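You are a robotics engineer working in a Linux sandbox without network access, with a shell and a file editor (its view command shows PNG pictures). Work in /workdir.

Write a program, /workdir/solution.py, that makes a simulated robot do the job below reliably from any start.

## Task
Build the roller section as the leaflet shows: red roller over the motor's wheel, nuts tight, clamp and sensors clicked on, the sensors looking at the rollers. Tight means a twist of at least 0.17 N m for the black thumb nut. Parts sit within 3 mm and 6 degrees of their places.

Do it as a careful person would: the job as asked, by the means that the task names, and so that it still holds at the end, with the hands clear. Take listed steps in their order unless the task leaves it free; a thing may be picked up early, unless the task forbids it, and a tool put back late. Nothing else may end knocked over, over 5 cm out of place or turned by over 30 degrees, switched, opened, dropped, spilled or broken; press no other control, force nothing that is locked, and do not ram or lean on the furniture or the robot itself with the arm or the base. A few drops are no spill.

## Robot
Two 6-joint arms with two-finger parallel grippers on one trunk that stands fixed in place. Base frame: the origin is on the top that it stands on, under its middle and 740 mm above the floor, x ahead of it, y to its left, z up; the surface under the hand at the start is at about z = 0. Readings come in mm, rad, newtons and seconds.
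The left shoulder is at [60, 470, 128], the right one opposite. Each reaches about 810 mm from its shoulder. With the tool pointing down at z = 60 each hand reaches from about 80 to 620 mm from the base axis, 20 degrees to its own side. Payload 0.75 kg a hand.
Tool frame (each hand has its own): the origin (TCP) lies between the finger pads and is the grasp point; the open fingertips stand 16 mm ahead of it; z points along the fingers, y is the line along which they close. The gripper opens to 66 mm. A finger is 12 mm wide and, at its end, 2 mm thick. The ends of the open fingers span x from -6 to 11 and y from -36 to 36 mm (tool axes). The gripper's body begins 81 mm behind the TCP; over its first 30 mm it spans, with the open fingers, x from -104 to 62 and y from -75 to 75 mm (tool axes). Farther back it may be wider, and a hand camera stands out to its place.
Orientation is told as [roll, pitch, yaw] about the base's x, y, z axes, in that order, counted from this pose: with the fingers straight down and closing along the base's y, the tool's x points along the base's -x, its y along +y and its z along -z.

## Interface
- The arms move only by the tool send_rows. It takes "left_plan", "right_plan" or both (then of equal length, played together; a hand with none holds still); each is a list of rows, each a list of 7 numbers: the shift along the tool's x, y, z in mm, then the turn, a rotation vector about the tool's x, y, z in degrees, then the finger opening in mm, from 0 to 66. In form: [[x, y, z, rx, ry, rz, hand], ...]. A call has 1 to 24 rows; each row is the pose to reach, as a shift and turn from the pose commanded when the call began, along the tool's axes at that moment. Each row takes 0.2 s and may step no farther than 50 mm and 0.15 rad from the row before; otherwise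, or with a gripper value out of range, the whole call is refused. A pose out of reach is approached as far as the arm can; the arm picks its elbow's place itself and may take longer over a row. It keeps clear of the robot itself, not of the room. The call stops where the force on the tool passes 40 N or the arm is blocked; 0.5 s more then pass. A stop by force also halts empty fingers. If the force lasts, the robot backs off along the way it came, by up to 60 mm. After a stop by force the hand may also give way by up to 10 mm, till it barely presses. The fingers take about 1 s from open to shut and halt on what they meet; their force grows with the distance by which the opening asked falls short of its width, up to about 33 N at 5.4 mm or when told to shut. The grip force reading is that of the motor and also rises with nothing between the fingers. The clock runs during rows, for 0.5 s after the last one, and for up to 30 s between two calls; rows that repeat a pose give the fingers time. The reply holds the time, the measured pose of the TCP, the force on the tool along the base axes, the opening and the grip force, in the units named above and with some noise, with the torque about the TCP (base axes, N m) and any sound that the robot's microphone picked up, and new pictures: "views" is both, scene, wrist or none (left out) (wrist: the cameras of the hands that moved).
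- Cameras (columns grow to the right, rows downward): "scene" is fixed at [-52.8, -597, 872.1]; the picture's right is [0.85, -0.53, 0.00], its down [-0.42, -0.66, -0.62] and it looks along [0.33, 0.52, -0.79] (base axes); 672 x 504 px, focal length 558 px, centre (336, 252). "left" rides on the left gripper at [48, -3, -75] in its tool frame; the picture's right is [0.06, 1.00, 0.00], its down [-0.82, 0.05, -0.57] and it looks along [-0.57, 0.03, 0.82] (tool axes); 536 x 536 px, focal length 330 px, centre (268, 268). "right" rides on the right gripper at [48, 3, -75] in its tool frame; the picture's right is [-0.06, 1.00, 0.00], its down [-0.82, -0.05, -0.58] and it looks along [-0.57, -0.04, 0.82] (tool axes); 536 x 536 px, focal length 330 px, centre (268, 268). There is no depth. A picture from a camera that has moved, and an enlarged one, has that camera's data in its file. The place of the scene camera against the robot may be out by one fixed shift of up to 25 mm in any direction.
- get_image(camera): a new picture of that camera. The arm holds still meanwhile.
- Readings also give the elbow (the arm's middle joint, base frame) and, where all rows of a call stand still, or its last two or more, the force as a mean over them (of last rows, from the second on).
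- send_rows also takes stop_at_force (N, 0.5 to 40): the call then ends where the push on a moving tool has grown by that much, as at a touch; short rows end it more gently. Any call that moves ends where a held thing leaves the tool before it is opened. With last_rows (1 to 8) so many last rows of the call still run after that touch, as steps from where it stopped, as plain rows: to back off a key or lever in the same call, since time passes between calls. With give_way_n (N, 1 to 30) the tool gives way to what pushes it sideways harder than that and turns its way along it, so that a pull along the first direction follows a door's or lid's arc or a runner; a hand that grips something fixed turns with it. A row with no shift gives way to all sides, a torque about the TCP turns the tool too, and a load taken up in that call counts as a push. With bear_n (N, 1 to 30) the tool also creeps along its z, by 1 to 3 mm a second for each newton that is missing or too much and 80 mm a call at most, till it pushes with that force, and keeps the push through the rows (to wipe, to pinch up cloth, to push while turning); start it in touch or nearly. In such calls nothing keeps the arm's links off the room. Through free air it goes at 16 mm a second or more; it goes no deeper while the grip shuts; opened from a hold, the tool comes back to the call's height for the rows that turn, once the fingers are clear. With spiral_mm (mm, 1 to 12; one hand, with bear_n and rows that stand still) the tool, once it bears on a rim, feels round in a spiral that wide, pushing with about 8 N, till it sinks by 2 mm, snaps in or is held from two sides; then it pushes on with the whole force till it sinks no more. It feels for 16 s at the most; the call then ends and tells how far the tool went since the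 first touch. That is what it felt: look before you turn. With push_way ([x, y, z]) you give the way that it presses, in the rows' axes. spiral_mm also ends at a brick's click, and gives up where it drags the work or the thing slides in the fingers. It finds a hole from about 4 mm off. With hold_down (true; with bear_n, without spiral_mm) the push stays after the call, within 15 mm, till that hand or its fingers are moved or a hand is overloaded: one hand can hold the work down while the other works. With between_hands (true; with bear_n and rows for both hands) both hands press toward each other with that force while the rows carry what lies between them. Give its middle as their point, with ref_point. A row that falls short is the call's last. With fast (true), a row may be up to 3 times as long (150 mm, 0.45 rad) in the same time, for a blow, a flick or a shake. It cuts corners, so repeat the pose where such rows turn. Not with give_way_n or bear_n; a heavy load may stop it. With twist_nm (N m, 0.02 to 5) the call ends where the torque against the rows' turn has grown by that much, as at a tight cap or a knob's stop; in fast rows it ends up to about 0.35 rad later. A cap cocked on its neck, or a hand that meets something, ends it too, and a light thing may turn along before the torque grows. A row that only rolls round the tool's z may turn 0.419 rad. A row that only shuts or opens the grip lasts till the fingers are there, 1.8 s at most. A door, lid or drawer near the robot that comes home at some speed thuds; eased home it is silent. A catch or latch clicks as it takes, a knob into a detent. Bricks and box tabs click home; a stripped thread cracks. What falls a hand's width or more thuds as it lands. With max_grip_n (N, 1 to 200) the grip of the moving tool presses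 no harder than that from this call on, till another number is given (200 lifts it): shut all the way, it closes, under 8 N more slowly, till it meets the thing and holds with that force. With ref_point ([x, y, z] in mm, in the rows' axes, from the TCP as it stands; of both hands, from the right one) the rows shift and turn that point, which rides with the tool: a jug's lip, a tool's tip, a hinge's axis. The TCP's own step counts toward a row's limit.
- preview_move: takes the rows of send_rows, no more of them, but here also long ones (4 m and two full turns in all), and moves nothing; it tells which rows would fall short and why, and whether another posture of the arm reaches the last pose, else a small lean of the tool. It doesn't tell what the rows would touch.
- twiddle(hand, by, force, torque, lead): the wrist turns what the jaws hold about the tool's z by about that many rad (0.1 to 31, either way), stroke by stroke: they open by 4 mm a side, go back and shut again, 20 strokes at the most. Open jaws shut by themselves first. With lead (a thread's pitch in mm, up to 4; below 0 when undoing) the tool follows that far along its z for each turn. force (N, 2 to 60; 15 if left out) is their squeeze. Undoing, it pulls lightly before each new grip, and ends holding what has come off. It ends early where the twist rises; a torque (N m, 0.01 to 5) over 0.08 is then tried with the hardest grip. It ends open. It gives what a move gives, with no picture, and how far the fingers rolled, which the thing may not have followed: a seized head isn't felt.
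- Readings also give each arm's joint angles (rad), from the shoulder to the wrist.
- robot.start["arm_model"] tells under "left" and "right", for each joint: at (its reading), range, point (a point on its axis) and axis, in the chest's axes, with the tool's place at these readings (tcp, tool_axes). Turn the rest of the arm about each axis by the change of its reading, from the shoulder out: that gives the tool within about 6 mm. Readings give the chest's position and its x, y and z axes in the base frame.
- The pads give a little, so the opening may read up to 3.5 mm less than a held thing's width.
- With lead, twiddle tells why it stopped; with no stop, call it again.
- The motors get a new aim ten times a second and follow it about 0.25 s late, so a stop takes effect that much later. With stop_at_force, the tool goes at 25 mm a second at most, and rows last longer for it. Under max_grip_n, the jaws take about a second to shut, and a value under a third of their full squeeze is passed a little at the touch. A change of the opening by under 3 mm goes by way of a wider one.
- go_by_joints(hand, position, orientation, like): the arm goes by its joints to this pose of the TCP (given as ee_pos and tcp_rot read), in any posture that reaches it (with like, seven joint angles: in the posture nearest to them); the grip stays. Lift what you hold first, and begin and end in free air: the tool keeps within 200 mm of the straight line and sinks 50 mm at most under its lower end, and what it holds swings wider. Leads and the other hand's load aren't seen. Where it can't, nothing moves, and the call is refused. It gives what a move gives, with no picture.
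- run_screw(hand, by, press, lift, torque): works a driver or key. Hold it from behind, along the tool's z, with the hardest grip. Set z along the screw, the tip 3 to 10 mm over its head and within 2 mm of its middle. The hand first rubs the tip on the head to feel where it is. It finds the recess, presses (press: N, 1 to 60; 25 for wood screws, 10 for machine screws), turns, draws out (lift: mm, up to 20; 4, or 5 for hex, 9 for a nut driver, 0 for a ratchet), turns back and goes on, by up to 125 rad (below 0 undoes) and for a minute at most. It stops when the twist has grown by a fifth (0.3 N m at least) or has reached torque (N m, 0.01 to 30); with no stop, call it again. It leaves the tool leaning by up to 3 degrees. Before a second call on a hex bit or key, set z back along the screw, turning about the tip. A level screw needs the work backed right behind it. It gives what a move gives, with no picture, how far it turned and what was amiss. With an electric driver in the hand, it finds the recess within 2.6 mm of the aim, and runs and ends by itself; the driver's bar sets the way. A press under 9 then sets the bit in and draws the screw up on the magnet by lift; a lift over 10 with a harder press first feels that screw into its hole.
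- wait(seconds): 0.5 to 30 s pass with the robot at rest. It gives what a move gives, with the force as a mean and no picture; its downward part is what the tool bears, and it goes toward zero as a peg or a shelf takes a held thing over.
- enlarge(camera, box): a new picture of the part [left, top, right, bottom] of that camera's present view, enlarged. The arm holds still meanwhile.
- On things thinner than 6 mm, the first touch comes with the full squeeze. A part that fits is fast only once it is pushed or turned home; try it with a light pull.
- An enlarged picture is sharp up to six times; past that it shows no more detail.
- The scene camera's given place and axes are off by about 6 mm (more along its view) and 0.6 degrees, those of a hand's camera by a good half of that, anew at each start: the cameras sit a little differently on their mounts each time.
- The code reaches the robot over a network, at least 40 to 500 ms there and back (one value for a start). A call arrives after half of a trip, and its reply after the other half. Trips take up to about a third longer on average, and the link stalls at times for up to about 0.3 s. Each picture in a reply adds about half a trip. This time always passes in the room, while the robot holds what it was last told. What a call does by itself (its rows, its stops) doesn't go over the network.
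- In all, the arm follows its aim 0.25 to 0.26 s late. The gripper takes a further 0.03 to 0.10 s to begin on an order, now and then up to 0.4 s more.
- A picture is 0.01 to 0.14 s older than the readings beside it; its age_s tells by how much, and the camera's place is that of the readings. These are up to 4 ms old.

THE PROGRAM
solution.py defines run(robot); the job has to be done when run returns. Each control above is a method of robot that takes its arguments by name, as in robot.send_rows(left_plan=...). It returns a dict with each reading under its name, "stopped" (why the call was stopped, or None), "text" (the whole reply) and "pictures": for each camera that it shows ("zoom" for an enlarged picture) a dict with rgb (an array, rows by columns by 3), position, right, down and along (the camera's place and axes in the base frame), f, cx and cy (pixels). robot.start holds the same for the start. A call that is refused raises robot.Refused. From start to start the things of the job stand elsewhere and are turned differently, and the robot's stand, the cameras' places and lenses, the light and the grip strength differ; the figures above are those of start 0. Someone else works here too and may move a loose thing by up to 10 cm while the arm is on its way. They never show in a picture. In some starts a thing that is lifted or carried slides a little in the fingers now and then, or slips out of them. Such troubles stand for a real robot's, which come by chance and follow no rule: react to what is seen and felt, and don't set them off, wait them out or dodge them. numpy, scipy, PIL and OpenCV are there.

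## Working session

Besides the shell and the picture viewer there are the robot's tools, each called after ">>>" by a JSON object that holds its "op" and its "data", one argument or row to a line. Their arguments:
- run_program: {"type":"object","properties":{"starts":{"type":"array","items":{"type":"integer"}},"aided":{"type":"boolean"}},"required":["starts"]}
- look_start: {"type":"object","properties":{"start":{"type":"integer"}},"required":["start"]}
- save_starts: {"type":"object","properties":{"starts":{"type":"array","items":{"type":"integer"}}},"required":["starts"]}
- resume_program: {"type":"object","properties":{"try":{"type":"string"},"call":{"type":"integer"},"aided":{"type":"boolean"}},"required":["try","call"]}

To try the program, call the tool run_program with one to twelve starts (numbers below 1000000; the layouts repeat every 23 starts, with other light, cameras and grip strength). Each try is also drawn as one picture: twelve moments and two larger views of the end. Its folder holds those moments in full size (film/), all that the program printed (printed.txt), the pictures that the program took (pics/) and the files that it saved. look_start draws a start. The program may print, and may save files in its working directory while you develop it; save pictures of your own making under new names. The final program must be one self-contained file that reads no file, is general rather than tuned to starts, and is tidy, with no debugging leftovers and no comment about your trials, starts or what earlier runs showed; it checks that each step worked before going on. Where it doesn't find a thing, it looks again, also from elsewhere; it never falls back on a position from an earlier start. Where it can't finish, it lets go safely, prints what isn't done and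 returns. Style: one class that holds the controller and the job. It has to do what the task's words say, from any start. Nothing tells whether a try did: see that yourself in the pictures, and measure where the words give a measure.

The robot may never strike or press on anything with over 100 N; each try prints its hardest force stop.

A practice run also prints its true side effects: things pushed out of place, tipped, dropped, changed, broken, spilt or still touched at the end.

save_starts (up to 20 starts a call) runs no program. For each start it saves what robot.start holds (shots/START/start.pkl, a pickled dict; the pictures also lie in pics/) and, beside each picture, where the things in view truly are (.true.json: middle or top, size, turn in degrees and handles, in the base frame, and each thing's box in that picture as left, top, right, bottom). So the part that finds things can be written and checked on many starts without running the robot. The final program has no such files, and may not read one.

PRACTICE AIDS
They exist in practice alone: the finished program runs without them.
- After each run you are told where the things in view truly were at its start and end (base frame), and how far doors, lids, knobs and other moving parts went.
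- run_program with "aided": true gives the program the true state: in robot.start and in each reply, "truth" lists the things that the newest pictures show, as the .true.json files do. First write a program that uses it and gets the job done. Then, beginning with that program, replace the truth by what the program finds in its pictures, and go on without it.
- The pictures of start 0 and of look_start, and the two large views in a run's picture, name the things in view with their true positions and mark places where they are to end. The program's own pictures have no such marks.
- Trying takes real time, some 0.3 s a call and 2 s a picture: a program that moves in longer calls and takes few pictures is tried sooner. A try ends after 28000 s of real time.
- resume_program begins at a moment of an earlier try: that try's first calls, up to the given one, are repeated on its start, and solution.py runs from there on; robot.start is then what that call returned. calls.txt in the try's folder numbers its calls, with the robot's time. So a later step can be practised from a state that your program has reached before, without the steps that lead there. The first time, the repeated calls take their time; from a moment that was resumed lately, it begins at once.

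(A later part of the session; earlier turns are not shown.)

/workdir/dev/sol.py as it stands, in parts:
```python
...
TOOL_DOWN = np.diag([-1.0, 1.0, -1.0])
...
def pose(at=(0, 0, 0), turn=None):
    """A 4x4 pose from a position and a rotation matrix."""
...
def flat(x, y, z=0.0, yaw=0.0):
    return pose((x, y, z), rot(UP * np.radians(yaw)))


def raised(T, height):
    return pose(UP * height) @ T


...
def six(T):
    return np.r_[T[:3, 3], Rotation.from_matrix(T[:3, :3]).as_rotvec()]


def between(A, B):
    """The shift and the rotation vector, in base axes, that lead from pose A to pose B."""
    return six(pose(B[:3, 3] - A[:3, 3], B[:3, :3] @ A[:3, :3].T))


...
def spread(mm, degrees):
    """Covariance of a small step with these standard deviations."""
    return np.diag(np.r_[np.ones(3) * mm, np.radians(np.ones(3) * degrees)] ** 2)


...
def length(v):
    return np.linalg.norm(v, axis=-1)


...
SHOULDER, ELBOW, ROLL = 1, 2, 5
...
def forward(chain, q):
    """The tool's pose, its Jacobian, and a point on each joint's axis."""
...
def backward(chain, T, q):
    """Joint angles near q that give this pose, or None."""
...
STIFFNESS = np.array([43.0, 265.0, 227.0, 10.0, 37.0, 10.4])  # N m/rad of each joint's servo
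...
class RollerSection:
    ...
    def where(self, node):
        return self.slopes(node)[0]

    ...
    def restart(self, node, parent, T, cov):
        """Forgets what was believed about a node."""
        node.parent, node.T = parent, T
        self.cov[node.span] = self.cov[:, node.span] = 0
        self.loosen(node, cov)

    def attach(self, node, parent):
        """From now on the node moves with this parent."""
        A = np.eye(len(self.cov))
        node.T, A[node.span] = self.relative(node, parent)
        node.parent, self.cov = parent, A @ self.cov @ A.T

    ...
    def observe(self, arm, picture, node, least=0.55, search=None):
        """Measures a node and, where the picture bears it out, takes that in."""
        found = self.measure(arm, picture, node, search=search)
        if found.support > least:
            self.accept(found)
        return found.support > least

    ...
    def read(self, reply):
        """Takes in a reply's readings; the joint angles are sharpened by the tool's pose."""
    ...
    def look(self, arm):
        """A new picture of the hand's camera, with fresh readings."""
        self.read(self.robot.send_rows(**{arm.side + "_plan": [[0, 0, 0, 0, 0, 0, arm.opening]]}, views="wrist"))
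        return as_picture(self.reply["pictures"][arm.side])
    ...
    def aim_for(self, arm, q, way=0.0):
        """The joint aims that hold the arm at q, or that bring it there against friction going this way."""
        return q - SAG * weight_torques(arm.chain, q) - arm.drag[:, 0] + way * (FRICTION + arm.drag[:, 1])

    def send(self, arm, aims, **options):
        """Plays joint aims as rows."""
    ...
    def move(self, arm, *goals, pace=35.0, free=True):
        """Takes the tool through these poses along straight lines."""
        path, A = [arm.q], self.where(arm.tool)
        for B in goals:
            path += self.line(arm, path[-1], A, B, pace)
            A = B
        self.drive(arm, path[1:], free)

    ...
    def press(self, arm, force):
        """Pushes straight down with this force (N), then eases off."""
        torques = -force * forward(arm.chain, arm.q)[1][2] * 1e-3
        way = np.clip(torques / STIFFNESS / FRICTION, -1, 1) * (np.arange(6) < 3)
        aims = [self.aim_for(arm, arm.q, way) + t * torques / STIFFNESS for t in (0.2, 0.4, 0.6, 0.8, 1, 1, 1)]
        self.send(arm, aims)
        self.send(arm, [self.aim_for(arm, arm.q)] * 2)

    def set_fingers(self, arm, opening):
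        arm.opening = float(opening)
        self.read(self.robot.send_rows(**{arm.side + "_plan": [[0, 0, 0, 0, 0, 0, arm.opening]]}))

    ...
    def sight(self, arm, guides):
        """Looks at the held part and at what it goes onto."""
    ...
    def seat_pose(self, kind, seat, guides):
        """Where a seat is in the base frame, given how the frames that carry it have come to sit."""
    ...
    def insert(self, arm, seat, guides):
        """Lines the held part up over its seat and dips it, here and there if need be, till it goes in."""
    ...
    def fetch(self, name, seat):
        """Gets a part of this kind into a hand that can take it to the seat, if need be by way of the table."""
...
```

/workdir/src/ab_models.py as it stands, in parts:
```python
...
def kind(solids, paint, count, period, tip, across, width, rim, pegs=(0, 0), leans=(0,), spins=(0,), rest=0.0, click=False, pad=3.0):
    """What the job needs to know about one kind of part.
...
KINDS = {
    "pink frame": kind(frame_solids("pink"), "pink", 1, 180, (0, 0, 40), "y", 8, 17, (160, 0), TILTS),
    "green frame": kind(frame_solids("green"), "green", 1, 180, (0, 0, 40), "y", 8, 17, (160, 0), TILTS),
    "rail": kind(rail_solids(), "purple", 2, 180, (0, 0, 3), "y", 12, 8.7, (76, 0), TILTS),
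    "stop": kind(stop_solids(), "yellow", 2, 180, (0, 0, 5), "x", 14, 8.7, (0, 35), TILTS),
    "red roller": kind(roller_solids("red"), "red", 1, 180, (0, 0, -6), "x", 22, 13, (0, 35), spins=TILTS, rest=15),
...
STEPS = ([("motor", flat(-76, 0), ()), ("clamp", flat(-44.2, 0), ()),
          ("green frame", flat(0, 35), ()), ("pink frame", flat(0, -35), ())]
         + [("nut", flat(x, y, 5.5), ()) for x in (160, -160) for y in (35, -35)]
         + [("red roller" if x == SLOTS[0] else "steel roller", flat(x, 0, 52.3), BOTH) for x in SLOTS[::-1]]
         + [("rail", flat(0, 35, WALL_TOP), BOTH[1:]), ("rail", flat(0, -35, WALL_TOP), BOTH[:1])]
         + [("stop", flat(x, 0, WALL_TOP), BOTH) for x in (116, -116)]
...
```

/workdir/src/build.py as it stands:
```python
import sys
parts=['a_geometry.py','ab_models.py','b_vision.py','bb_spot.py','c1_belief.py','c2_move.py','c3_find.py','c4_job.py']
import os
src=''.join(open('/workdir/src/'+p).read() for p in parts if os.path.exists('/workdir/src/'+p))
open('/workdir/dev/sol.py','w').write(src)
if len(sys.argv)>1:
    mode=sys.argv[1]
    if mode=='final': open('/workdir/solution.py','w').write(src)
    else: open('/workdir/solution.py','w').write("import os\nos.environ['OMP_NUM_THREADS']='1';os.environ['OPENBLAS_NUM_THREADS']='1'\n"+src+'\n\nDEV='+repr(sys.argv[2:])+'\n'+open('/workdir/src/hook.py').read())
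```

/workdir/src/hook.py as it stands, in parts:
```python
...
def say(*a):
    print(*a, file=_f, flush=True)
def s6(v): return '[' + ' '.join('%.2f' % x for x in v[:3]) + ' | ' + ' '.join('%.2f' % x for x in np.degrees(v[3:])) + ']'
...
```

```bash
cd /workdir/src; cat b_vision.py bb_spot.py
```

```text
# ------------------------------------------------------------------------------------- pictures
def as_picture(raw):
    rgb = np.asarray(raw["rgb"])
    axes = Rotation.from_matrix(np.array([raw["right"], raw["down"], raw["along"]], float).T).as_matrix()
    return Bag(f=float(raw["f"]), centre=np.array([raw["cx"], raw["cy"]], float), size=np.array(rgb.shape[1::-1]),
               soft=cv2.GaussianBlur(rgb.astype(np.float32), (0, 0), 0.7), told=pose(raw["position"], axes))


def project(picture, points):
    """Pixel places of points that are given in camera axes."""
    return picture.f * points[..., :2] / np.maximum(points[..., 2:], 1e-3) + picture.centre


def rays(picture, pixels):
    pixels = np.asarray(pixels, float)
    return np.concatenate([(pixels - picture.centre) / picture.f, np.ones(pixels.shape[:-1] + (1,))], -1)


def pierce(s, origin, directions):
    """Where rays enter and leave a solid, and the normal where they enter."""
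    if s.radius is None:
        slope = directions @ s.planes[:, :3].T
        t = -(s.planes[:, :3] @ origin + s.planes[:, 3]) / np.where(np.abs(slope) < 1e-9, 1e-9, slope)
        enter = np.where(slope < -1e-9, t, -1e9)
        return enter.max(1), np.where(slope >= -1e-9, t, 1e9).min(1), s.planes[enter.argmax(1), :3]
    start = origin - s.a
    h, slope = start @ s.axis, directions @ s.axis + 1e-12
    o, d = start - h * s.axis, directions - slope[:, None] * s.axis
    a, b = (d * d).sum(1) + 1e-12, d @ o
    square = b * b - a * (o @ o - s.radius ** 2)
    root = np.sqrt(np.maximum(square, 0))
    side, ends = (-b - root) / a, np.array([-h / slope, (length(s.b - s.a) - h) / slope])
    face = np.where((side > ends.min(0))[:, None], (o + side[:, None] * d) / s.radius,
                    -np.sign(slope)[:, None] * s.axis)
    return np.maximum(side, ends.min(0)), np.where(square > 0, np.minimum((-b + root) / a, ends.max(0)), -1e9), face


def trace(scene, picture, pixels):
    """What each pixel's ray meets first: depth, paint, number of the solid, and surface normal."""
    directions = rays(picture, pixels)
    n = len(directions)
    depth, paint, solid, normal = np.full(n, 1e6), np.zeros(n, int), np.full(n, -1), np.zeros((n, 3))
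    number = -1
    for model, T in scene:
        origin, local = inv(T)[:3, 3], directions @ T[:3, :3]
        for s in model.solids:
            number += 1
            seen = put(T, s.corners)
            if seen[:, 2].max() < 1:
                continue
            i = np.arange(n)
            if seen[:, 2].min() > 1:
                uv = project(picture, seen)
                (u0, v0), (u1, v1), (u, v) = uv.min(0) - 2, uv.max(0) + 2, pixels.T
                i = np.flatnonzero((u > u0) & (u < u1) & (v > v0) & (v < v1))
            if len(i):
                near, far, face = pierce(s, origin, local[i])
                hit = (near < far) & (near > 0) & (near < depth[i])
                i = i[hit]
                depth[i], paint[i], solid[i], normal[i] = near[hit], s.paint, number, face[hit] @ T[:3, :3].T
    return depth, paint, solid, normal


def outline_rows(model, eye):
    """The edge points of a model, and those on the sides of its rods as seen from the eye."""
    rows = [model.rows]
    for k, s in enumerate(model.solids):
        if s.radius is None:
            continue
        off = eye - s.a - ((eye - s.a) @ s.axis) * s.axis
        n = int(round(length(s.b - s.a))) * 2 - 1
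        if length(off) < 1.2 * s.radius or n < 2:
            continue
        cos, serial = s.radius / length(off), np.arange(n)[:, None]
        for side in (-1, 1):
            out = cos * unit(off) + side * np.sqrt(1 - cos * cos) * np.cross(s.axis, unit(off))
            points = s.a + s.radius * out + (serial + 1) / (n + 1) * (s.b - s.a)
            rows.append(np.hstack([c + np.zeros((n, 1)) for c in (points, s.axis, out, out, k, serial - n // 2, 0)]))
    return np.vstack(rows)


def rounded(rows, eye):
    """Where edge points appear, given that the edges are rounded off."""
    points, ways, a, b = (rows[:, k:k + 3] for k in (0, 3, 6, 9))
    view = points - eye
    out = unit(np.cross(ways, view))
    out *= np.sign((out * (a + b)).sum(1))[:, None]
    crease = ((a * view).sum(1) * (b * view).sum(1) > 0)[:, None]
    return points + rows[:, 14:] * (np.where(crease, unit(a + b), out) - (a + b) / (1.001 + (a * b).sum(1))[:, None])


def visible_edges(picture, model, T, others, gap=5.0):
    """Points on the model's edges that this picture should show, with the paints on both sides."""
    eye = inv(T)[:3, 3]
    rows = outline_rows(model, eye)
    seen = put(T, rows[:, :3])
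    uv = project(picture, seen)
    along = project(picture, seen + 0.5 * rows[:, 3:6] @ T[:3, :3].T) - uv
    every = np.maximum(1, np.round(gap / (length(along) + 1e-6)))
    facing = np.minimum(*(((rows[:, :3] - eye) * rows[:, k:k + 3]).sum(1) for k in (6, 9))) < 0.5
    inside = (seen[:, 2] > 15) & (uv > 4).all(1) & (uv < picture.size - 4).all(1)
    i = np.flatnonzero(inside & facing & (rows[:, 13] % every == 0))
    far, across = seen[i, 2], unit(along[i]) @ np.array([[0, 1.0], [-1, 0]])
    probes = uv[i] + np.array([-2.5, -0.4, 0.4, 2.5])[:, None, None] * across
    hits = trace([(model, T)] + list(others), picture, probes.reshape(-1, 2))
    depth, paint, solid, normal = (a.reshape((4, len(i)) + a.shape[1:]) for a in hits)
    own = (solid[1:3] == rows[i, 12]).any(0)
    front = depth[1:3].min(0) > far - 1.5 - 8 * far / picture.f
    bent = (normal[1] * normal[2]).sum(1) < 0.6
    clear = (paint[0] == paint[1]) & (paint[2] == paint[3]) & (paint != PAINT["hidden"]).all(0)
    k = own & front & clear & ((paint[1] != paint[2]) | bent)
    points = rounded(rows[i[k]], eye)
    mine = (solid[1:3, k] >= 0) & (solid[1:3, k] < len(model.solids))
    return Bag(points=points, uv=project(picture, put(T, points)), across=across[k], before=paint[1][k],
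               after=paint[2][k], outward=1.0 * mine[0] - mine[1], index=i[k])


def find_edges(picture, e, reach):
    """Along each point's normal: where the best edges of the expected colours lie, and how good they are."""
    offsets = np.arange(-reach - 3, reach + 4, dtype=np.float32)
    along = e.across @ np.array([[0, 1.0], [-1, 0]])
    grid = (e.uv - 0.5)[:, None] + offsets[:, None] * e.across[:, None]
    line = sum(cv2.remap(picture.soft, (grid + t * along[:, None]).astype(np.float32), None, cv2.INTER_LINEAR,
                         borderMode=cv2.BORDER_REPLICATE) for t in (-1.5, 0, 1.5)) / 3
    slope = length((line[:, 2:] - line[:, :-2]) @ OPPONENT.T)
    left, middle, right = slope[:, 1:-3], slope[:, 2:-2], slope[:, 3:-1]
    peak = (middle >= left) & (middle > right)
    place = offsets[3:-3] + np.where(peak, 0.5 * (left - right) / np.minimum(left - 2 * middle + right, -1e-6), 0)
    tint, weights = np.log(line + 12) @ OPPONENT.T, np.array([0.6, 1, 1])
    change = tint[:, 5:-1] + tint[:, 6:] - tint[:, 1:-5] - tint[:, :-6]
    expected = (TINT[e.after] - TINT[e.before]) * weights
    agree = (unit(change * weights) * unit(expected)[:, None]).sum(2)
    sure = np.clip(length(expected) / 0.3, 0, 1)[:, None]
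    match = sure * (0.05 + 0.95 * np.clip(agree, 0, 1) ** 2) + (1 - sure) * 0.5 * unit(change)[..., 0] ** 2
    strength = (middle / (line[:, 3:-3].mean(2) + 40)) ** 2
    standing = 0.4 + 0.6 * middle / (middle.max(1, keepdims=True) + 1e-6)
    quality = peak * match * standing * strength / (strength + 0.06 ** 2)
    best = np.argsort(-quality, axis=1)[:, :5]
    e.offset, e.quality, e.sure = np.take_along_axis(place, best, 1), np.take_along_axis(quality, best, 1), sure[:, 0]


def gather(picture, model, T, others, cov, most):
    """Edge candidates, searched as far as the covariance asks for. A seventh slope lets the outline swell."""
    e = visible_edges(picture, model, T, others)
    if len(e.uv) < 3:
        return None
    seen = put(T, e.points)
    scale = picture.f / seen[:, 2:]
    pull = np.c_[e.across, -(e.across * seen[:, :2]).sum(1) / seen[:, 2]] * scale @ T[:3, :3]
    e.slopes = np.c_[pull, np.cross(e.points, pull), e.outward[:, None] * np.hypot(0.25, 0.1 * scale)]
    e.blur = np.hypot(0.5, 0.1 * scale[:, 0])
    doubt = np.sqrt(((e.slopes @ cov) * e.slopes).sum(1))
    find_edges(picture, e, int(np.clip(2.5 * np.percentile(doubt, 80) + 3, 4, most)))
    return e


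def settle(e, steps, lean, information, widths):
    """Robust least squares from several starting steps at once, with a shrinking tolerance."""
    outer = (e.slopes[:, :, None] * e.slopes[:, None]).reshape(-1, 49)
    worth = min(1.0, 60 / len(e.blur))
    for width in widths:
        tolerance = np.hypot(e.blur, width)
        miss = e.offset - (steps @ e.slopes.T)[..., None]
        belief = e.quality * np.exp(-0.5 * (miss / tolerance[:, None]) ** 2)
        total = belief.sum(2)
        weight = worth * total / (total + 0.15) / tolerance ** 2
        miss = (belief * miss).sum(2) / (total + 1e-9)
        normal = (weight @ outer).reshape(-1, 7, 7)
        pull = (weight * miss) @ e.slopes - (steps + lean) @ information
        steps = steps + np.linalg.solve(normal + information, pull[..., None])[..., 0]
    merit = worth * np.log(total + 0.15).sum(1) - 0.5 * (((steps + lean) @ information) * (steps + lean)).sum(1)
    k = merit.argmax()
    return steps[k], normal[k], total[k]


def fit(picture, model, guess, cov, others=(), search=None):
    """The pose of a model in camera axes, from its edges and a guess with this covariance.

    Its support is the share of the expected edges that were found; search narrows where they are sought.
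    """
    T, information = guess, block_diag(np.linalg.inv(cov), 1)
    doubt = np.linalg.inv(information if search is None else information + block_diag(np.linalg.inv(search), 0))
    draws = np.random.default_rng(0).standard_normal((40, 7))
    result = Bag(T=guess, cov=cov, support=0.0, count=0)
    for most, tries, rounds in ((40, 40, 9), (14, 8, 6), (6, 0, 2)):
        e = gather(picture, model, T, others, doubt, most)
        if e is None:
            break
        wide = np.sqrt(np.median(((e.slopes @ doubt) * e.slopes).sum(1)))
        starts = np.vstack([np.zeros(7), draws[:tries] @ np.linalg.cholesky(doubt).T])
        widths = np.r_[np.geomspace(np.clip(0.6 * wide, 0.6, 10), 0.5, rounds), 0, 0, 0]
        move, normal, total = settle(e, starts, np.r_[six(inv(guess) @ T), 0], information, widths)
        T, after = T @ step(move[:6]), np.linalg.inv(normal + information)
        doubt = doubt * 0.06 + after
        support = (e.sure * np.clip(total / 0.25, 0, 1)).sum() / (e.sure.sum() + 3)
        result = Bag(T=T, cov=after[:6, :6], support=support, count=int(e.sure.sum()), swell=move[6])
    return result


def likeness(picture):
    """For each paint, how well each pixel of the halved picture matches it (0 to 1). The mat is the reference."""
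    tint = np.log(cv2.resize(picture.soft, None, fx=0.5, fy=0.5, interpolation=cv2.INTER_AREA) + 12) @ OPPONENT.T
    teal = length((tint - TINT[PAINT["mat"]])[..., 1:]) < 0.25
    if teal.mean() > 0.02:
        tint -= (np.median(tint[teal], 0) - TINT[PAINT["mat"]]) * (0.6, 0.2, 0.8)
    tint, cost = tint.astype(np.float32), []
    for bright, *colour in TINT:
        depth, hue = np.hypot(*colour), np.arctan2(colour[1], colour[0])
        lighter = tint[..., 0] - bright
        deeper = tint[..., 1] * np.cos(hue) + tint[..., 2] * np.sin(hue) - depth * (1 + 0.4 * np.minimum(lighter, 0.3))
        aside = tint[..., 2] * np.cos(hue) - tint[..., 1] * np.sin(hue)
        cost.append((lighter / 0.38) ** 2 + (deeper / (0.05 + 0.2 * depth)) ** 2 + (aside / (0.05 + 0.04 * depth)) ** 2)
    cost = np.array(cost, np.float32)
    return np.exp(-(cost - np.minimum(cost.min(0), 9)) / 4)


def draw(canvas, outlines, values):
    for uv, value in zip(outlines, values):
        corners = np.round(16 * np.clip(uv - 0.5, -4e3, 4e3)).astype(np.int32)
        cv2.fillConvexPoly(canvas, cv2.convexHull(corners), value, shift=4)
    return canvas


def on_level(picture, camera, pixel, height):
    """The point at this height that a pixel shows."""
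    ray = camera[:3, :3] @ rays(picture, pixel)
    return camera[:3, 3] + ray * (height - camera[2, 3]) / min(ray[2], -1e-3)


def uncovered(picture, scene):
    """The pixels of the halved picture that none of these things cover."""
    seen = [put(T, s.corners) for model, T in scene for s in model.solids if s.paint != PAINT["tray"]]
    outlines = [project(picture, np.c_[c[:, :2], np.maximum(c[:, 2], 4)]) / 2 for c in seen if c[:, 2].max() > 4]
    return cv2.erode(draw(np.ones(picture.size[::-1] // 2, np.uint8), outlines, itertools.repeat(0)), np.ones((3, 3)))


def in_sight(picture, model, T, others):
    """The share of a model that the picture shows, with these other things about."""
    seen = put(T, model.rows[::max(1, len(model.rows) // 150), :3])
    uv = project(picture, seen)
    inside = (seen[:, 2] > 15) & (uv > 0).all(1) & (uv < picture.size).all(1)
    return (trace(others, picture, uv[inside])[0] > seen[inside, 2] - 6).sum() / len(seen)


def match_outline(picture, camera, free, kind, pixel, lies):
    """Of these ways to lie near a pixel, the one whose coloured outline matches best: its score, pose and pixel."""
    model, view = kind.model, inv(camera)
    middle = (model.corners.min(0) + model.corners.max(0)) / 2
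    size = length(np.ptp(model.corners, axis=0)) * picture.f
    size /= put(view, on_level(picture, camera, pixel, put(lies[0], middle)[2]))[2]
    scale = min(1.0, 56 / size)
    half = int(0.6 * size * scale) + 4
    room = half + int(0.35 * size * scale) + 2
    crop = np.array([[2 * scale, 0, 0], [0, 2 * scale, 0]]) + np.outer(room - 0.5 - (pixel - 1) * scale, (0, 0, 1))
    cut = lambda image: cv2.warpAffine(cv2.blur(image, (max(1, round(0.5 / scale)),) * 2), crop, (2 * room, 2 * room))
    maps = {p: cut((2 * picture.likeness[p] - 1) * free) for p in {s.paint for s in model.solids}}
    around = cut(picture.likeness[kind.paint] * free)
    best = -np.inf, None, None
    for lie in lies:
        centre = put(lie, middle)
        T = pose(on_level(picture, camera, pixel, centre[2]) - centre) @ lie
        solids = sorted(model.solids, key=lambda s: put(T, s.corners)[:, 2].max())
        outlines = [(project(picture, put(view @ T, s.corners)) - pixel) * scale + half for s in solids]
        drawn = draw(np.zeros((2 * half, 2 * half), np.uint8), outlines, [s.paint for s in solids])
        inside = (drawn > 0).astype(np.float32)
        ring = cv2.dilate(inside, np.ones((7, 7))) - cv2.dilate(inside, np.ones((3, 3)))
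        score = sum(cv2.matchTemplate(image, (drawn == p).astype(np.float32), cv2.TM_CCORR) for p, image in maps.items())
        score = score / (inside.sum() + 1) - cv2.matchTemplate(around, ring, cv2.TM_CCORR) / (ring.sum() + 1)
        _, top, _, at = cv2.minMaxLoc(score)
        if top > best[0]:
            found = pixel + (np.array(at) - (room - half)) / scale
            best = top, pose(on_level(picture, camera, found, centre[2]) - centre) @ lie, found
    return best


def spot(picture, camera, scene, kind, rests):
    """Rough poses of the things of this kind in a picture, the likeliest first; scene is what is known already."""
    if not hasattr(picture, "likeness"):
        picture.likeness = likeness(picture)
    free = uncovered(picture, scene)
    patch = np.sort(np.ptp(np.vstack([s.corners for s in kind.model.solids if s.paint == kind.paint]), axis=0))
    extent = np.sort(np.ptp(kind.model.corners, axis=0))
    blobs = ((picture.likeness[kind.paint] * free) > 0.55).astype(np.uint8)
    _, _, stats, centres = cv2.connectedComponentsWithStats(cv2.morphologyEx(blobs, cv2.MORPH_CLOSE, np.ones((3, 3))))
    yaw_step = min(15.0, 60 * extent[0] / extent[2] + 1)
    found = []
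    for area, pixel in zip(stats[1:, 4], 2 * centres[1:] + 1):
        at = on_level(picture, camera, pixel, kind.rest + 10)
        area *= (2 * put(inv(camera), at)[2] / picture.f) ** 2
        if not (on_table(at) and 0.08 * patch[1] * patch[2] < area < 3 * extent[1] * extent[2]):
            continue
        for rest in rests:
            lies = [flat(0, 0, 0, yaw) @ rest for yaw in np.arange(0, kind.period, yaw_step)]
            score, T, near = match_outline(picture, camera, free, kind, pixel, lies)
            if score > -0.1:
                lies = [flat(0, 0, 0, k * yaw_step / 2) @ pose(rest[:3, 3], T[:3, :3]) for k in (-2, -1, 0, 1, 2)]
                found.append(match_outline(picture, camera, free, kind, near, lies)[:2])
    return sorted((hit for hit in found if hit[0] > 0.0), key=lambda hit: -hit[0])


def on_table(at):
    return 40 < at[0] < 720 and abs(at[1]) < 640
```

```bash
cd /workdir/dev; cat tools.py v.py dr.py plan_test.py
```

```text
import os; os.environ['OMP_NUM_THREADS']='1'; os.environ['OPENBLAS_NUM_THREADS']='1'
from sol import *
import pickle,time,glob,json,sys
from PIL import Image, ImageDraw
np.set_printoptions(suppress=True,linewidth=200,precision=2)
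def overlay(pic,items,others=(),scale=1,rot=True,text=None):
    im=Image.fromarray(np.clip(pic.soft,0,255).astype(np.uint8)).resize(tuple(int(x) for x in pic.size*scale),Image.BICUBIC); d=ImageDraw.Draw(im)
    for k,(m,T) in enumerate(items):
        e=visible_edges(pic,m,T,list(others)+[it for j,it in enumerate(items) if j!=k],gap=4)
        for u,v in e.uv*scale: d.rectangle([u-.5,v-.5,u+.5,v+.5],fill=[(255,255,0),(0,255,255),(255,128,0)][k%3])
    if rot: im=im.rotate(180)
    if text: ImageDraw.Draw(im).text((3,3),text,fill=(255,255,255))
    return im
def mont(ims,cols,out='/tmp/a.png',size=None):
    if size: ims=[i.resize((size,int(size*i.height/i.width)),Image.LANCZOS) for i in ims]
    w=max(i.width for i in ims);h=max(i.height for i in ims)
    M=Image.new('RGB',(cols*w,h*((len(ims)+cols-1)//cols)))
    for k,im in enumerate(ims): M.paste(im,((k%cols)*w,(k//cols)*h))
    M.save(out)
def readT(r,h): return pose(r[h+'_ee_pos'],Rotation.from_euler('xyz',r[h+'_tcp_rot']).as_matrix()@TOOL_DOWN)
def start(s): return pickle.load(open(f'/workdir/shots/{s}/start.pkl','rb'))

class Run:
    def __init__(s, name):
        s.dir='/workdir/runs/'+name; s.log=pickle.load(open(s.dir+'/log.pkl','rb'))
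        files=sorted(f for f in glob.glob(s.dir+'/pics/*.png') if not os.path.basename(f).startswith('000'))
        s.raw={r['n']:r for r in s.log['raw']}
        s.files=dict(zip(sorted(s.raw),files)); s.meas=s.log['meas']
        if len(files)!=len(s.raw): print('mismatch',len(files),len(s.raw))
    def pic(s,n):
        r=dict(s.raw[n]); r['rgb']=np.array(Image.open(s.files[n]).convert('RGB')); p=as_picture(r); p.rgb=r['rgb']; return p
    def im(s,n,rot=True):
        im=Image.open(s.files[n]).convert('RGB'); im=im.rotate(180) if rot else im
        ImageDraw.Draw(im).text((3,3),str(n),fill=(255,255,0)); return im
NAMES={'gear motor':'motor','pink side frame':'pink frame','green side frame':'green frame','red drive roller':'red roller','steel roller':'steel roller','guide rail':'rail','end stop':'stop','motor clamp':'clamp','black thumb nut':'nut','end sensor':'sensor'}
def truth(s):
    T={}
    for f in glob.glob(f'/workdir/shots/{s%23}/pics/*.true.json'):
        for t in json.load(open(f))['things']: T[(t['name'],tuple(t['centre']))]=t
    out=[]
    for t in T.values():
        if t['name'] not in NAMES: continue
        n=NAMES[t['name']]; k=KINDS[n]; c=k.model.corners; mid=(c.min(0)+c.max(0))/2
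        out.append((n,flat(t['centre'][0],t['centre'][1],k.rest,t['yaw'])@pose((-mid[0],-mid[1],0))))
    return out
def show(r,n,names=None,scale=1,last=True):
    """overlay of accepted (or last) fits in picture n"""
    p=r.pic(n); ms={}
    for m in r.meas:
        if m['n'][0]==n and m['name']!='fingers' and (names is None or m['name'] in names):
            key=(m['name'],tuple((m['guess'][:3,3]/20).round()))
            if m['taken'] or key not in ms or not ms[key]['taken']: ms[key]=m
    ms=list(ms.values())
    if not ms: return r.im(n)
    items=[((PLATE if m['name']=='plate' else KINDS[m['name']]).model,m['T']) for m in ms]
    m=ms[0]; view=inv(m['camera'])
    oth=[(fingers(round(m['width']*2)/2),inv(m['mount']))]+[(KINDS[a].model,view@T) for a,T,mo,me in m['things'] if not any(length((view@T)[:3,3]-x['guess'][:3,3])<12 for x in ms)]
    return overlay(p,items,oth,scale,text=str(n)+' '+' '.join('%s %.2f'%(m['name'],m['support']) for m in ms))
"""v.py RUN cols scale n n ... [box=l,t,r,b] [raw] [names=a,b]"""
from tools import *
r=Run(sys.argv[1]); cols=int(sys.argv[2]); sc=float(sys.argv[3])
opt=dict(a.split('=') for a in sys.argv[4:] if '=' in a); ims=[]
for a in sys.argv[4:]:
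    if '=' in a: continue
    raw=a.endswith('r'); n=int(a.rstrip('r')); n=min(r.files,key=lambda k:abs(k-n))
    if raw: im=Image.open(r.files[n]).convert('RGB').rotate(180).resize((int(536*sc),)*2,Image.BICUBIC)
    else: im=show(r,n,opt['names'].split(',') if 'names' in opt else None,max(1,int(sc))).resize((int(536*sc),)*2,Image.BICUBIC)
    if 'box' in opt: im=im.crop([int(float(x)*sc) for x in opt['box'].split(',')])
    if 'gain' in opt: im=im.point(lambda v:int(255*(v/255)**float(opt['gain'])))
    ImageDraw.Draw(im).text((3,13),str(n),fill=(255,255,0)); ims.append(im)
mont(ims,cols)
from tools import *
r=Run(sys.argv[1]); a,b=int(sys.argv[2]),int(sys.argv[3]); np.set_printoptions(precision=1,floatmode='fixed',sign=' ')
f=lambda v:' '.join('%5.1f'%x if abs(x)>1e-6 else '    .' for x in v*1000)
for d in r.log['drive']:
    if a<=d['n']<=b: print(d['n'],'want',f(d['path'][-1]-d['q0']),' got',f(d['q']-d['q0']),' centre',f(d['drag'][:,0]),' fr',f(FRICTION+d['drag'][:,1]))
print(d['q'])
from tools import *
class R: pass
for s in [int(a) for a in sys.argv[1:]]:
    r=R(); r.start=start(s); job=RollerSection(r)
    job.plate.known=True; job.plate.T=flat(308,40,13,-90)
    for n,T in truth(s):
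        p=[p for p in job.parts if p.name==n and not p.known][0]; job.lay(p,T)
    for name,seat,car in STEPS:
        if not job.loose(name): continue
        t0=time.time(); S=job.plate.T@seat
        ways=job.ways(job.loose(name),S,job.arms); txt=''
        if ways:
            w=ways[0]; T=w.part.T@w.turn@w.grasp; U=S@w.grasp
            txt='%s cost %.1f pick tilt %.0f q %s place tilt %.0f q %s'%(w.arm.side,w.cost,np.degrees(np.arccos(-T[2,2]-1e-9)),job.reaches(w.arm,T)[[1,2,5]],np.degrees(np.arccos(-U[2,2]-1e-9)),job.reaches(w.arm,U)[[1,2,5]])
        if not ways or ways[0].cost>8:
            c,w2,sp=job.relay(job.loose(name),S); txt+=' RELAY %.1f %s'%(c,None if sp is None else (sp[:2,3],round(yaw_of(sp))))
            if not ways: w=w2
        print(s,name,txt,'%.1fs'%(time.time()-t0))
        if w: w.part.parent=job.plate; w.part.T=seat
```

View /workdir/start0/pics/000_scene.png

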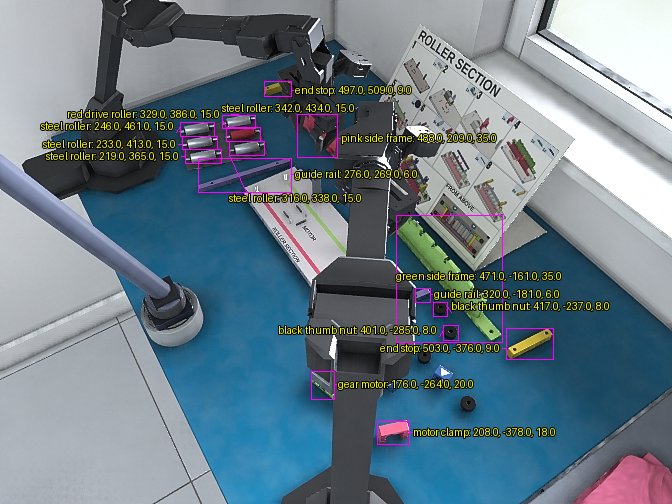

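```bash
cd /workdir/runs/015_start2; grep -v "pic \[" dev.txt | cut -c1-260 | head -90
```

```text
#0 t=0 cpu=2 fetch nut 
#0 t=0 cpu=3 pick right nut cost 0.77 [207.57 -263.79 23.72 | -0.01 -0.02 43.80]
   #9 servo 2 calls from [0.62 0.07 -0.68 | -0.20 0.09 -0.17] to [-0.06 -0.37 -1.54 | -0.38 0.36 0.11]
   #10 fingers 0 -> 23.2 32.2
   picked True
#11 t=919 cpu=5 insert right  
   held in plate [159.47 35.68 42.91 | 0.51 1.44 -0.49] F [0.3, 0.4, 0.3] w 23.2
   held in plate [158.74 34.80 21.35 | 0.08 0.47 0.03] F [-0.4, -0.6, 0.1] w 23.2
   #19 servo 3 calls from [0.23 -1.05 -4.36 | -0.47 0.09 -0.03] to [-0.04 -0.26 -1.30 | 0.01 0.05 0.05]
#19 t=934 cpu=6 dip right 4.802697361276259
   held in plate [159.68 34.74 13.76 | -0.32 -0.29 -0.18] F [-1.5, -2.7, -0.9] w 23.2
start nut [159.68 34.74 13.76 | -0.32 -0.29 -0.18] q7 -0.607 aim7 -0.606 F [-1.5, -2.7, -0.9] M [0.21, -0.14, 0.02] w 23.2
#21 t=937 cpu=6 press right 4
pressed nut [159.64 34.71 11.92 | -0.26 -0.19 -0.19] q7 -0.607 aim7 -0.606 F [-2.9, -4.6, -2.1] M [0.27, -0.14, -0.01] w 23.2
   held in plate [159.41 34.75 12.13 | -0.25 -0.00 -0.27] F [-2.2, -4.3, -1.1] w 23.2
side (6, 0) nut [158.92 35.72 13.87 | -0.32 -0.06 -0.02] q7 -0.613 aim7 -0.618 F [-9.1, -10.4, -0.5] M [0.14, -0.16, 0.01] w 23.2
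back nut [158.81 35.66 13.56 | -0.31 -0.03 -0.13] q7 -0.611 aim7 -0.606 F [4.6, 7.0, 1.4] M [-0.24, 0.18, 0.01] w 23.2
side (-6, 0) nut [159.11 34.74 12.35 | -0.23 -0.17 -0.55] q7 -0.600 aim7 -0.599 F [8.8, 11.3, -1.6] M [-0.1, 0.14, 0.01] w 23.2
back nut [159.32 34.79 12.87 | -0.25 -0.20 -0.33] q7 -0.604 aim7 -0.610 F [-4.0, -5.5, -3.6] M [0.27, -0.22, 0.01] w 23.2
side (0, 6) nut [158.43 35.34 14.31 | -0.38 -0.39 -0.55] q7 -0.600 aim7 -0.596 F [-9.2, -13.5, -0.1] M [0.15, -0.05, 0.0] w 23.2
back nut [158.55 35.34 13.81 | -0.39 -0.36 -0.38] q7 -0.604 aim7 -0.604 F [4.7, 5.8, 2.6] M [-0.32, 0.2, -0.02] w 23.2
side (0, -6) nut [159.30 34.52 11.21 | -0.33 -0.18 -0.07] q7 -0.609 aim7 -0.611 F [10.4, 14.9, -1.0] M [-0.29, 0.09, -0.03] w 23.2
back nut [159.66 34.25 11.63 | -0.43 -0.29 -0.13] q7 -0.609 aim7 -0.603 F [-3.4, -5.0, -3.6] M [0.26, -0.17, 0.01] w 23.2
   held in plate [159.62 34.62 11.88 | -0.38 0.02 -0.21] F [-3.9, -5.2, -3.3] w 23.2
bearing nut [159.48 34.64 10.96 | -0.57 0.04 -0.23] q7 -0.611 aim7 -0.608 F [0.7, 1.5, 7.8] M [-0.35, 0.09, 0.01] w 23.2
turn nut [159.73 35.49 10.96 | 0.18 -0.13 -23.01] q7 -0.215 aim7 -0.208 F [-1.3, -3.8, 4.8] M [0.17, 0.04, 0.0] w 23.2
turn nut [159.92 35.33 11.05 | 0.67 -0.44 -45.89] q7 0.182 aim7 0.192 F [-1.8, -3.9, 4.4] M [0.25, -0.07, 0.07] w 23.2
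turn nut [160.43 35.48 10.84 | 1.37 -0.82 -68.69] q7 0.579 aim7 0.592 F [-0.2, -0.9, 7.8] M [0.16, -0.1, 0.09] w 23.2
turn nut [161.08 34.35 10.87 | 2.35 -1.49 -91.65] q7 0.984 aim7 0.992 F [-3.8, -8.1, 6.2] M [0.02, -0.23, 0.11] w 23.3
turn nut [160.95 34.07 10.78 | 2.86 -1.99 -114.82] q7 1.384 aim7 1.392 F [-3.8, -5.6, 8.2] M [0.33, -0.01, 0.01] w 23.3
turn nut [160.87 33.89 10.71 | 3.71 -2.41 -137.64] q7 1.782 aim7 1.792 F [-5.7, -9.0, 4.6] M [0.22, -0.12, 0.04] w 23.3
turn nut [160.83 33.69 10.64 | 4.71 -2.79 -160.48] q7 2.182 aim7 2.192 F [-0.1, -2.2, 9.7] M [0.16, -0.06, 0.06] w 23.3
turn nut [160.66 33.66 10.40 | -5.46 3.07 176.40] q7 2.581 aim7 2.592 F [2.0, 0.4, 11.1] M [-0.28, 0.3, 0.02] w 23.2
   held in plate [161.42 34.90 9.97 | -4.31 0.75 176.46] F [2.0, 1.1, 11.5] w 23.2
#43 t=964 cpu=8 press right -3
pulled nut [161.41 34.81 10.14 | -4.30 0.75 176.47] q7 2.587 aim7 2.588 F [-2.1, -2.4, -2.0] M [0.27, -0.17, 0.0] w 23.2
   held in plate [161.41 34.89 10.08 | -4.27 0.58 176.63] F [-2.3, -2.7, -1.5] w 23.2
left errors [ 0.85  0.63  0.3  -1.75  0.16 -0.33] [-0.51 -0.26  0.06  0.01  0.74  0.06] [-0.06  0.03 -0.01  0.22] mount [0.19 -1.33 1.83 | 0.03 0.15 -0.28] drag [[2.0, -3.3, 5.0, -0.7, -2.6, 1.1], [0.6, 2.3, 1.2, -0.1, 0.6, 0.2]]
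right errors [-1.08  0.42 -0.62  2.42  3.22 -2.49] [-0.36 -0.28 -0.14  0.   -0.12  0.03] [-0.01  0.04  0.06 -0.17] mount [2.18 4.32 0.41 | -0.38 -0.05 -0.03] drag [[-1.1, -2.9, 2.3, -2.0, 0.5, -0.6], [0.6, 0.1, 2.4, -1.2, 0.3, -0.3]]
plate [299.65 40.65 13.19 | -0.01 -0.02 -90.49]
pink frame True [263.67 41.81 12.91 | 0.06 -0.15 -90.53] mounted [-0.84 -0.99 -0.27 | 0.13 -0.04 -0.04]
green frame True [333.49 39.72 12.41 | 0.03 0.36 -90.47] mounted [0.64 -1.15 -0.78 | -0.22 0.26 0.02]
rail True [303.24 -182.92 -1.56 | 0.19 -0.18 -0.83] 
rail True [292.12 266.83 -1.57 | 0.09 0.09 177.63] 
stop True [509.86 429.16 -0.88 | 0.08 0.14 110.53] 
stop True [411.39 -422.53 0.05 | -0.09 0.11 92.05] 
red roller True [348.04 445.39 12.25 | -0.04 -0.02 102.48] 
clamp True [300.45 -406.96 0.55 | -0.04 -0.12 73.68] 
sensor True [260.97 -245.34 -0.34 | 0.11 -0.26 -92.07] 
sensor True [256.42 -324.77 0.13 | 0.37 0.06 -55.48] 
motor True [146.61 0.14 0.00 | 0.00 0.00 -89.52] 
steel roller False [342.00 -253.29 15.00 | 0.00 0.00 105.00] 
steel roller True [358.01 396.48 14.05 | -0.01 -0.01 102.37] 
steel roller True [238.92 471.38 13.20 | -0.05 -0.04 102.40] 
steel roller True [260.41 374.82 14.03 | 0.02 0.02 103.01] 
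steel roller True [336.92 493.44 13.50 | -0.01 0.03 102.47] 
nut True [333.15 -121.04 23.31 | -1.86 2.46 86.17] 
nut True [307.44 -334.82 -0.09 | -0.00 -0.00 15.29] 
nut True [417.64 -273.95 -0.11 | 0.01 -0.02 3.11] 
nut True [416.77 -220.30 -0.06 | -0.02 0.02 8.96] 
calls 46 t 968.2 cpu 8.912066758
```

```bash
cd /workdir/runs/014_start2; grep -n "==== step\|FAILED\|!!" dev.txt | cut -c1-200; tail -28 dev.txt | cut -c1-200; cat calls.txt | sed -n 540,552p | cut -c1-200
```

```text
69:==== step 0 motor call 97
180:  !! insert: the motor doesn't go all the way down
288:  !! insert: the motor doesn't go onto its seat
289:FAILED 0 the motor doesn't go onto its seat
290:==== step 1 clamp call 312
299:  !! fetch: the clamp is out of reach
303:  !! fetch: the clamp is out of reach
304:FAILED 1 the clamp is out of reach
305:==== step 2 green frame call 317
357:  !! insert: the green frame doesn't go all the way down
403:==== step 3 pink frame call 445
494:==== step 4 nut call 551
531:  !! inspect: the nut isn't seen in its place
532:FAILED 4 the nut isn't seen in its place
533:==== step 8 steel roller call 576
587:==== step 13 red roller call 609
634:==== step 14 rail call 637
748:  !! insert: the rail doesn't go onto its seat
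794:==== step 15 rail call 762
863:==== step 16 stop call 813
908:==== step 17 stop call 841
953:==== step 18 sensor call 869
1019:==== step 19 sensor call 916
1023:  !! fetch: the sensor is out of reach
1027:  !! fetch: the sensor is out of reach
1028:FAILED 19 the sensor is out of reach
#916 t=1481 cpu=178 relay  
  !! fetch: the sensor is out of reach
FAILED 19 the sensor is out of reach
#916 t=1481 cpu=180 free_hands
left errors [ 0.84  0.61  0.14 -1.79  0.13 -0.17] [-0.51 -0.16 -0.07  0.05  0.55  0.04] [-0.05  0.06 -0.07  0.2 ] mount [0.24 -1.29 1.80 | 0.05 0.13 -0.27] drag [[2.1, -2.6, 2.1, -3.1, -2.6, 2.9], [-0
right errors [-1.14  0.48 -0.77  2.36  3.27 -2.61] [-0.39 -0.35 -0.1   0.02 -0.06  0.07] [-0.01  0.06 -0.01 -0.19] mount [2.09 4.28 0.45 | -0.40 0.01 -0.03] drag [[0.7, 2.0, 0.3, -1.0, 0.1, 0.5], [1.0
plate [300.23 40.48 13.26 | 0.01 -0.02 -90.36]
pink frame True [264.32 41.67 13.28 | 0.09 -0.16 -90.36] mounted [-0.97 -0.92 0.04 | 0.14 -0.04 -0.00]
green frame True [334.38 39.60 13.48 | -0.02 0.07 -90.34] mounted [0.67 -0.85 0.21 | -0.07 0.04 0.02]
rail True [264.54 41.27 74.18 | 0.45 0.06 -90.60] mounted [-0.56 -0.67 0.64 | 0.23 0.33 -0.24]
rail True [333.97 39.13 73.72 | -0.33 -0.14 -90.10] mounted [1.15 -1.22 0.15 | -0.14 -0.30 0.26]
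stop True [300.27 155.77 74.02 | -0.45 0.37 -91.71] mounted [0.72 -0.66 0.48 | -0.54 -0.05 -1.36]
stop True [299.15 -74.93 73.56 | 0.12 0.44 -91.86] mounted [-0.58 -0.34 -0.01 | -0.22 0.36 -1.50]
red roller True [299.71 135.78 64.97 | 0.09 0.21 -91.26] mounted [-0.29 -1.10 -0.57 | -0.10 0.20 -0.90]
clamp True [300.45 -406.96 0.55 | -0.04 -0.12 73.68] 
sensor True [261.08 -244.90 -0.28 | -0.23 -0.49 -93.44] 
sensor True [363.94 -36.00 70.24 | 0.40 -0.31 -90.31] mounted [0.09 0.21 -1.05 | 0.43 0.06 0.05]
motor True [146.61 0.14 0.00 | 0.00 0.00 -89.52] 
steel roller False [507.42 -368.94 15.00 | 0.00 0.00 45.00] 
steel roller True [358.01 396.48 14.05 | -0.01 -0.01 102.37] 
steel roller True [297.95 -53.95 65.12 | 0.27 0.29 -92.18] mounted [-0.54 -1.67 -0.45 | -0.03 0.36 -1.82]
steel roller True [260.41 374.82 14.03 | 0.02 0.02 103.01] 
steel roller True [337.23 494.38 12.54 | -0.14 -0.12 102.40] 
nut True [334.22 -119.73 18.79 | 0.01 -0.02 -90.36] mounted [0.00 0.00 0.00 | 0.00 0.00 0.00]
nut True [308.92 -337.25 -0.21 | -0.02 0.11 14.39] 
nut True [416.26 -276.72 -0.11 | 0.03 0.02 0.28] 
nut True [416.72 -223.24 -0.10 | -0.02 0.02 11.92] 
calls 916 t 1481.4 cpu 180.092042605
540 885.8 s send_rows
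541 887.2 s send_rows
542 888.8 s send_rows
543 888.9 s get_image
544 891.6 s send_rows
545 893.7 s send_rows
546 894.9 s send_rows
547 895.0 s get_image
548 896.6 s send_rows
549 898.9 s send_rows
550 900.5 s send_rows
551 900.7 s get_image
552 906.5 s send_rows
```

```bash
cd /workdir/src; cat >> experiments.py <<'EOF'
def nut2(job, step_no='4'):
    name, seat, _ = STEPS[int(step_no)]
    arm = job.fetch(name, job.seat_pose(KINDS[name], seat, []))
    part = arm.held
    job.insert(arm, seat, [])
    E = np.eye(6)
    way = -np.sign(forward(arm.chain, arm.q)[1][5, ROLL])
    lag = lambda: way * (backward(arm.chain, arm.aim, arm.q)[ROLL] - arm.q[ROLL] + arm.drag[ROLL, 0]) * STIFFNESS[ROLL]
    def rep(tag):
        r = job.reply
        say(tag, '#%d' % job.robot.n, 'tool', s6(between(job.where(job.plate) @ seat @ pose(turn=TOOL_DOWN), job.where(arm.tool))), 'lag %.3f' % lag(), 'M', r[arm.side + '_wrist_torque'][2], 'w', arm.width, r[arm.side + '_finger_force'])
    job.press(arm, 4)
    job.sight(arm, [])
    grasp = min(part.kind.grasps, key=lambda g: length(six(g @ part.T)))
    start = lambda h: job.where(job.plate) @ seat @ flat(0, 0, h, 45) @ grasp
    job.attach(part, job.plate); arm.held = None
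    middle = arm.q[ROLL]
    def turn(to, force):
        down = -force * forward(arm.chain, arm.q)[1][2] * 1e-3 / STIFFNESS
        c = job.aim_for(arm, arm.q, E[SHOULDER] * (force > 0)) + down
        end = c + E[ROLL] * (to - arm.q[ROLL])
        job.send(arm, [c, end, end])
    for k in range(36):
        turn(middle + way * np.pi / 4, 3 if k < 6 else 0.01); rep('turn %d' % k)
        if lag() > 0.12: break
        job.send(arm, [job.aim_for(arm, arm.q)])
        job.set_fingers(arm, 32)
        if k % 3 == 0:
            pic = job.look(arm); job.observe(arm, pic, job.plate)
            job.restart(part, job.plate, seat @ flat(0, 0, part.T[2, 3] - 5.5, -45), spread((0.3, 0.3, 1.5), (0.5, 0.5, 8)))
            job.observe(arm, pic, part, 0.4); say('nut z', part.T[2, 3])
        job.move(arm, start(max(0, part.T[2, 3] - 7.5))); rep('  back')
        arm.opening = 0.0
        job.read(job.robot.send_rows(**{arm.side + "_plan": [[0, 0, 0, 0, 0, 0, 0]]}, max_grip_n=12))
    job.send(arm, [job.aim_for(arm, arm.q)] * 2); rep('relaxed')
    job.set_fingers(arm, 32)
    pic = job.look(arm); job.observe(arm, pic, job.plate)
    job.restart(part, job.plate, seat @ flat(0, 0, part.T[2, 3] - 5.5, -45), spread((0.3, 0.3, 1.5), (0.5, 0.5, 8)))
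    job.observe(arm, pic, part, 0.4); say('nut z', part.T[2, 3])
    job.move(arm, start(0)); arm.opening = 0.0
    job.read(job.robot.send_rows(**{arm.side + "_plan": [[0, 0, 0, 0, 0, 0, 0]]}, max_grip_n=200)); rep('hard')
    c = job.aim_for(arm, arm.q)
    for k in range(1, 30):
        job.send(arm, [c + E[ROLL] * way * 0.02 * k] * 2); rep('tight %d q7 %.3f' % (k, arm.q[ROLL]))
    job.send(arm, [job.aim_for(arm, arm.q)] * 2); rep('relaxed')
    job.set_fingers(arm, 34)
    job.move(arm, raised(job.where(arm.tool), 30), pace=10)
    job.look(arm)
EOF
python build.py dev nut2 /workdir/runs/014_start2/state_4.pkl
```

```text
(no output)
```

>>> {"op": "resume_program", "data": {
  "try": "014_start2",
  "call": 550
}}

```text
start 2: the program ran to its end; ended at 1292 s after 195 calls; force stops 0; side effects: none; picture: runs/016_start2/film.png
truly, at the start (base frame, mm): gear motor middle [128.0, -186.0, 20.0], turned -103.0 degrees; pink side frame middle [489.0, 214.0, 35.0], turned -91.0 degrees; green side frame middle [481.0, -171.0, 35.0], turned -94.0 degrees; red drive roller middle [350.0, 447.0, 15.0], turned -77.0 degrees; steel roller middle [242.0, 473.0, 15.0], turned -77.0 degrees; steel roller middle [253.0, 424.0, 15.0], turned -77.0 degrees; steel roller middle [264.0, 375.0, 15.0], turned -77.0 degrees; steel roller middle [339.0, 496.0, 15.0], turned -77.0 degrees; steel roller middle [362.0, 398.0, 15.0], turned -77.0 degrees; guide rail middle [298.0, 267.0, 6.0], turned -2.0 degrees; guide rail middle [309.0, -184.0, 6.0], turned 0.0 degrees; end stop middle [420.0, -426.0, 9.0], turned -88.0 degrees; black thumb nut middle [424.0, -223.0, 8.0], turned 67.0 degrees; black thumb nut middle [315.0, -338.0, 8.0], turned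 68.0 degrees; black thumb nut middle [216.0, -267.0, 8.0], turned 113.0 degrees; end sensor middle [265.0, -246.0, 14.0], turned -93.0 degrees
truly, at the end (base frame, mm): gear motor middle [153.0, 0.0, 20.0], turned -89.0 degrees; pink side frame middle [269.0, 41.0, 51.0], turned -90.0 degrees; green side frame middle [339.0, 39.0, 51.0], turned -90.0 degrees; red drive roller middle [350.0, 447.0, 15.0], turned -77.0 degrees; steel roller middle [242.0, 473.0, 15.0], turned -77.0 degrees; steel roller middle [253.0, 424.0, 15.0], turned -77.0 degrees; steel roller middle [264.0, 375.0, 15.0], turned -77.0 degrees; steel roller middle [339.0, 496.0, 15.0], turned -77.0 degrees; steel roller middle [362.0, 398.0, 15.0], turned -77.0 degrees; guide rail middle [298.0, 267.0, 6.0], turned -2.0 degrees; end stop middle [512.0, 433.0, 9.0], turned -69.0 degrees; guide rail middle [309.0, -184.0, 6.0], turned 0.0 degrees; end stop middle [420.0, -426.0, 9.0], turned -88.0 degrees; motor clamp middle [308.0, -410.0, 18.0], turned -106.0 degrees; black thumb nut middle [424.0, -277.0, 8.0], turned 65.0 degrees; black thumb nut middle [315.0, -338.0, 8.0], turned 68.0 degrees
```

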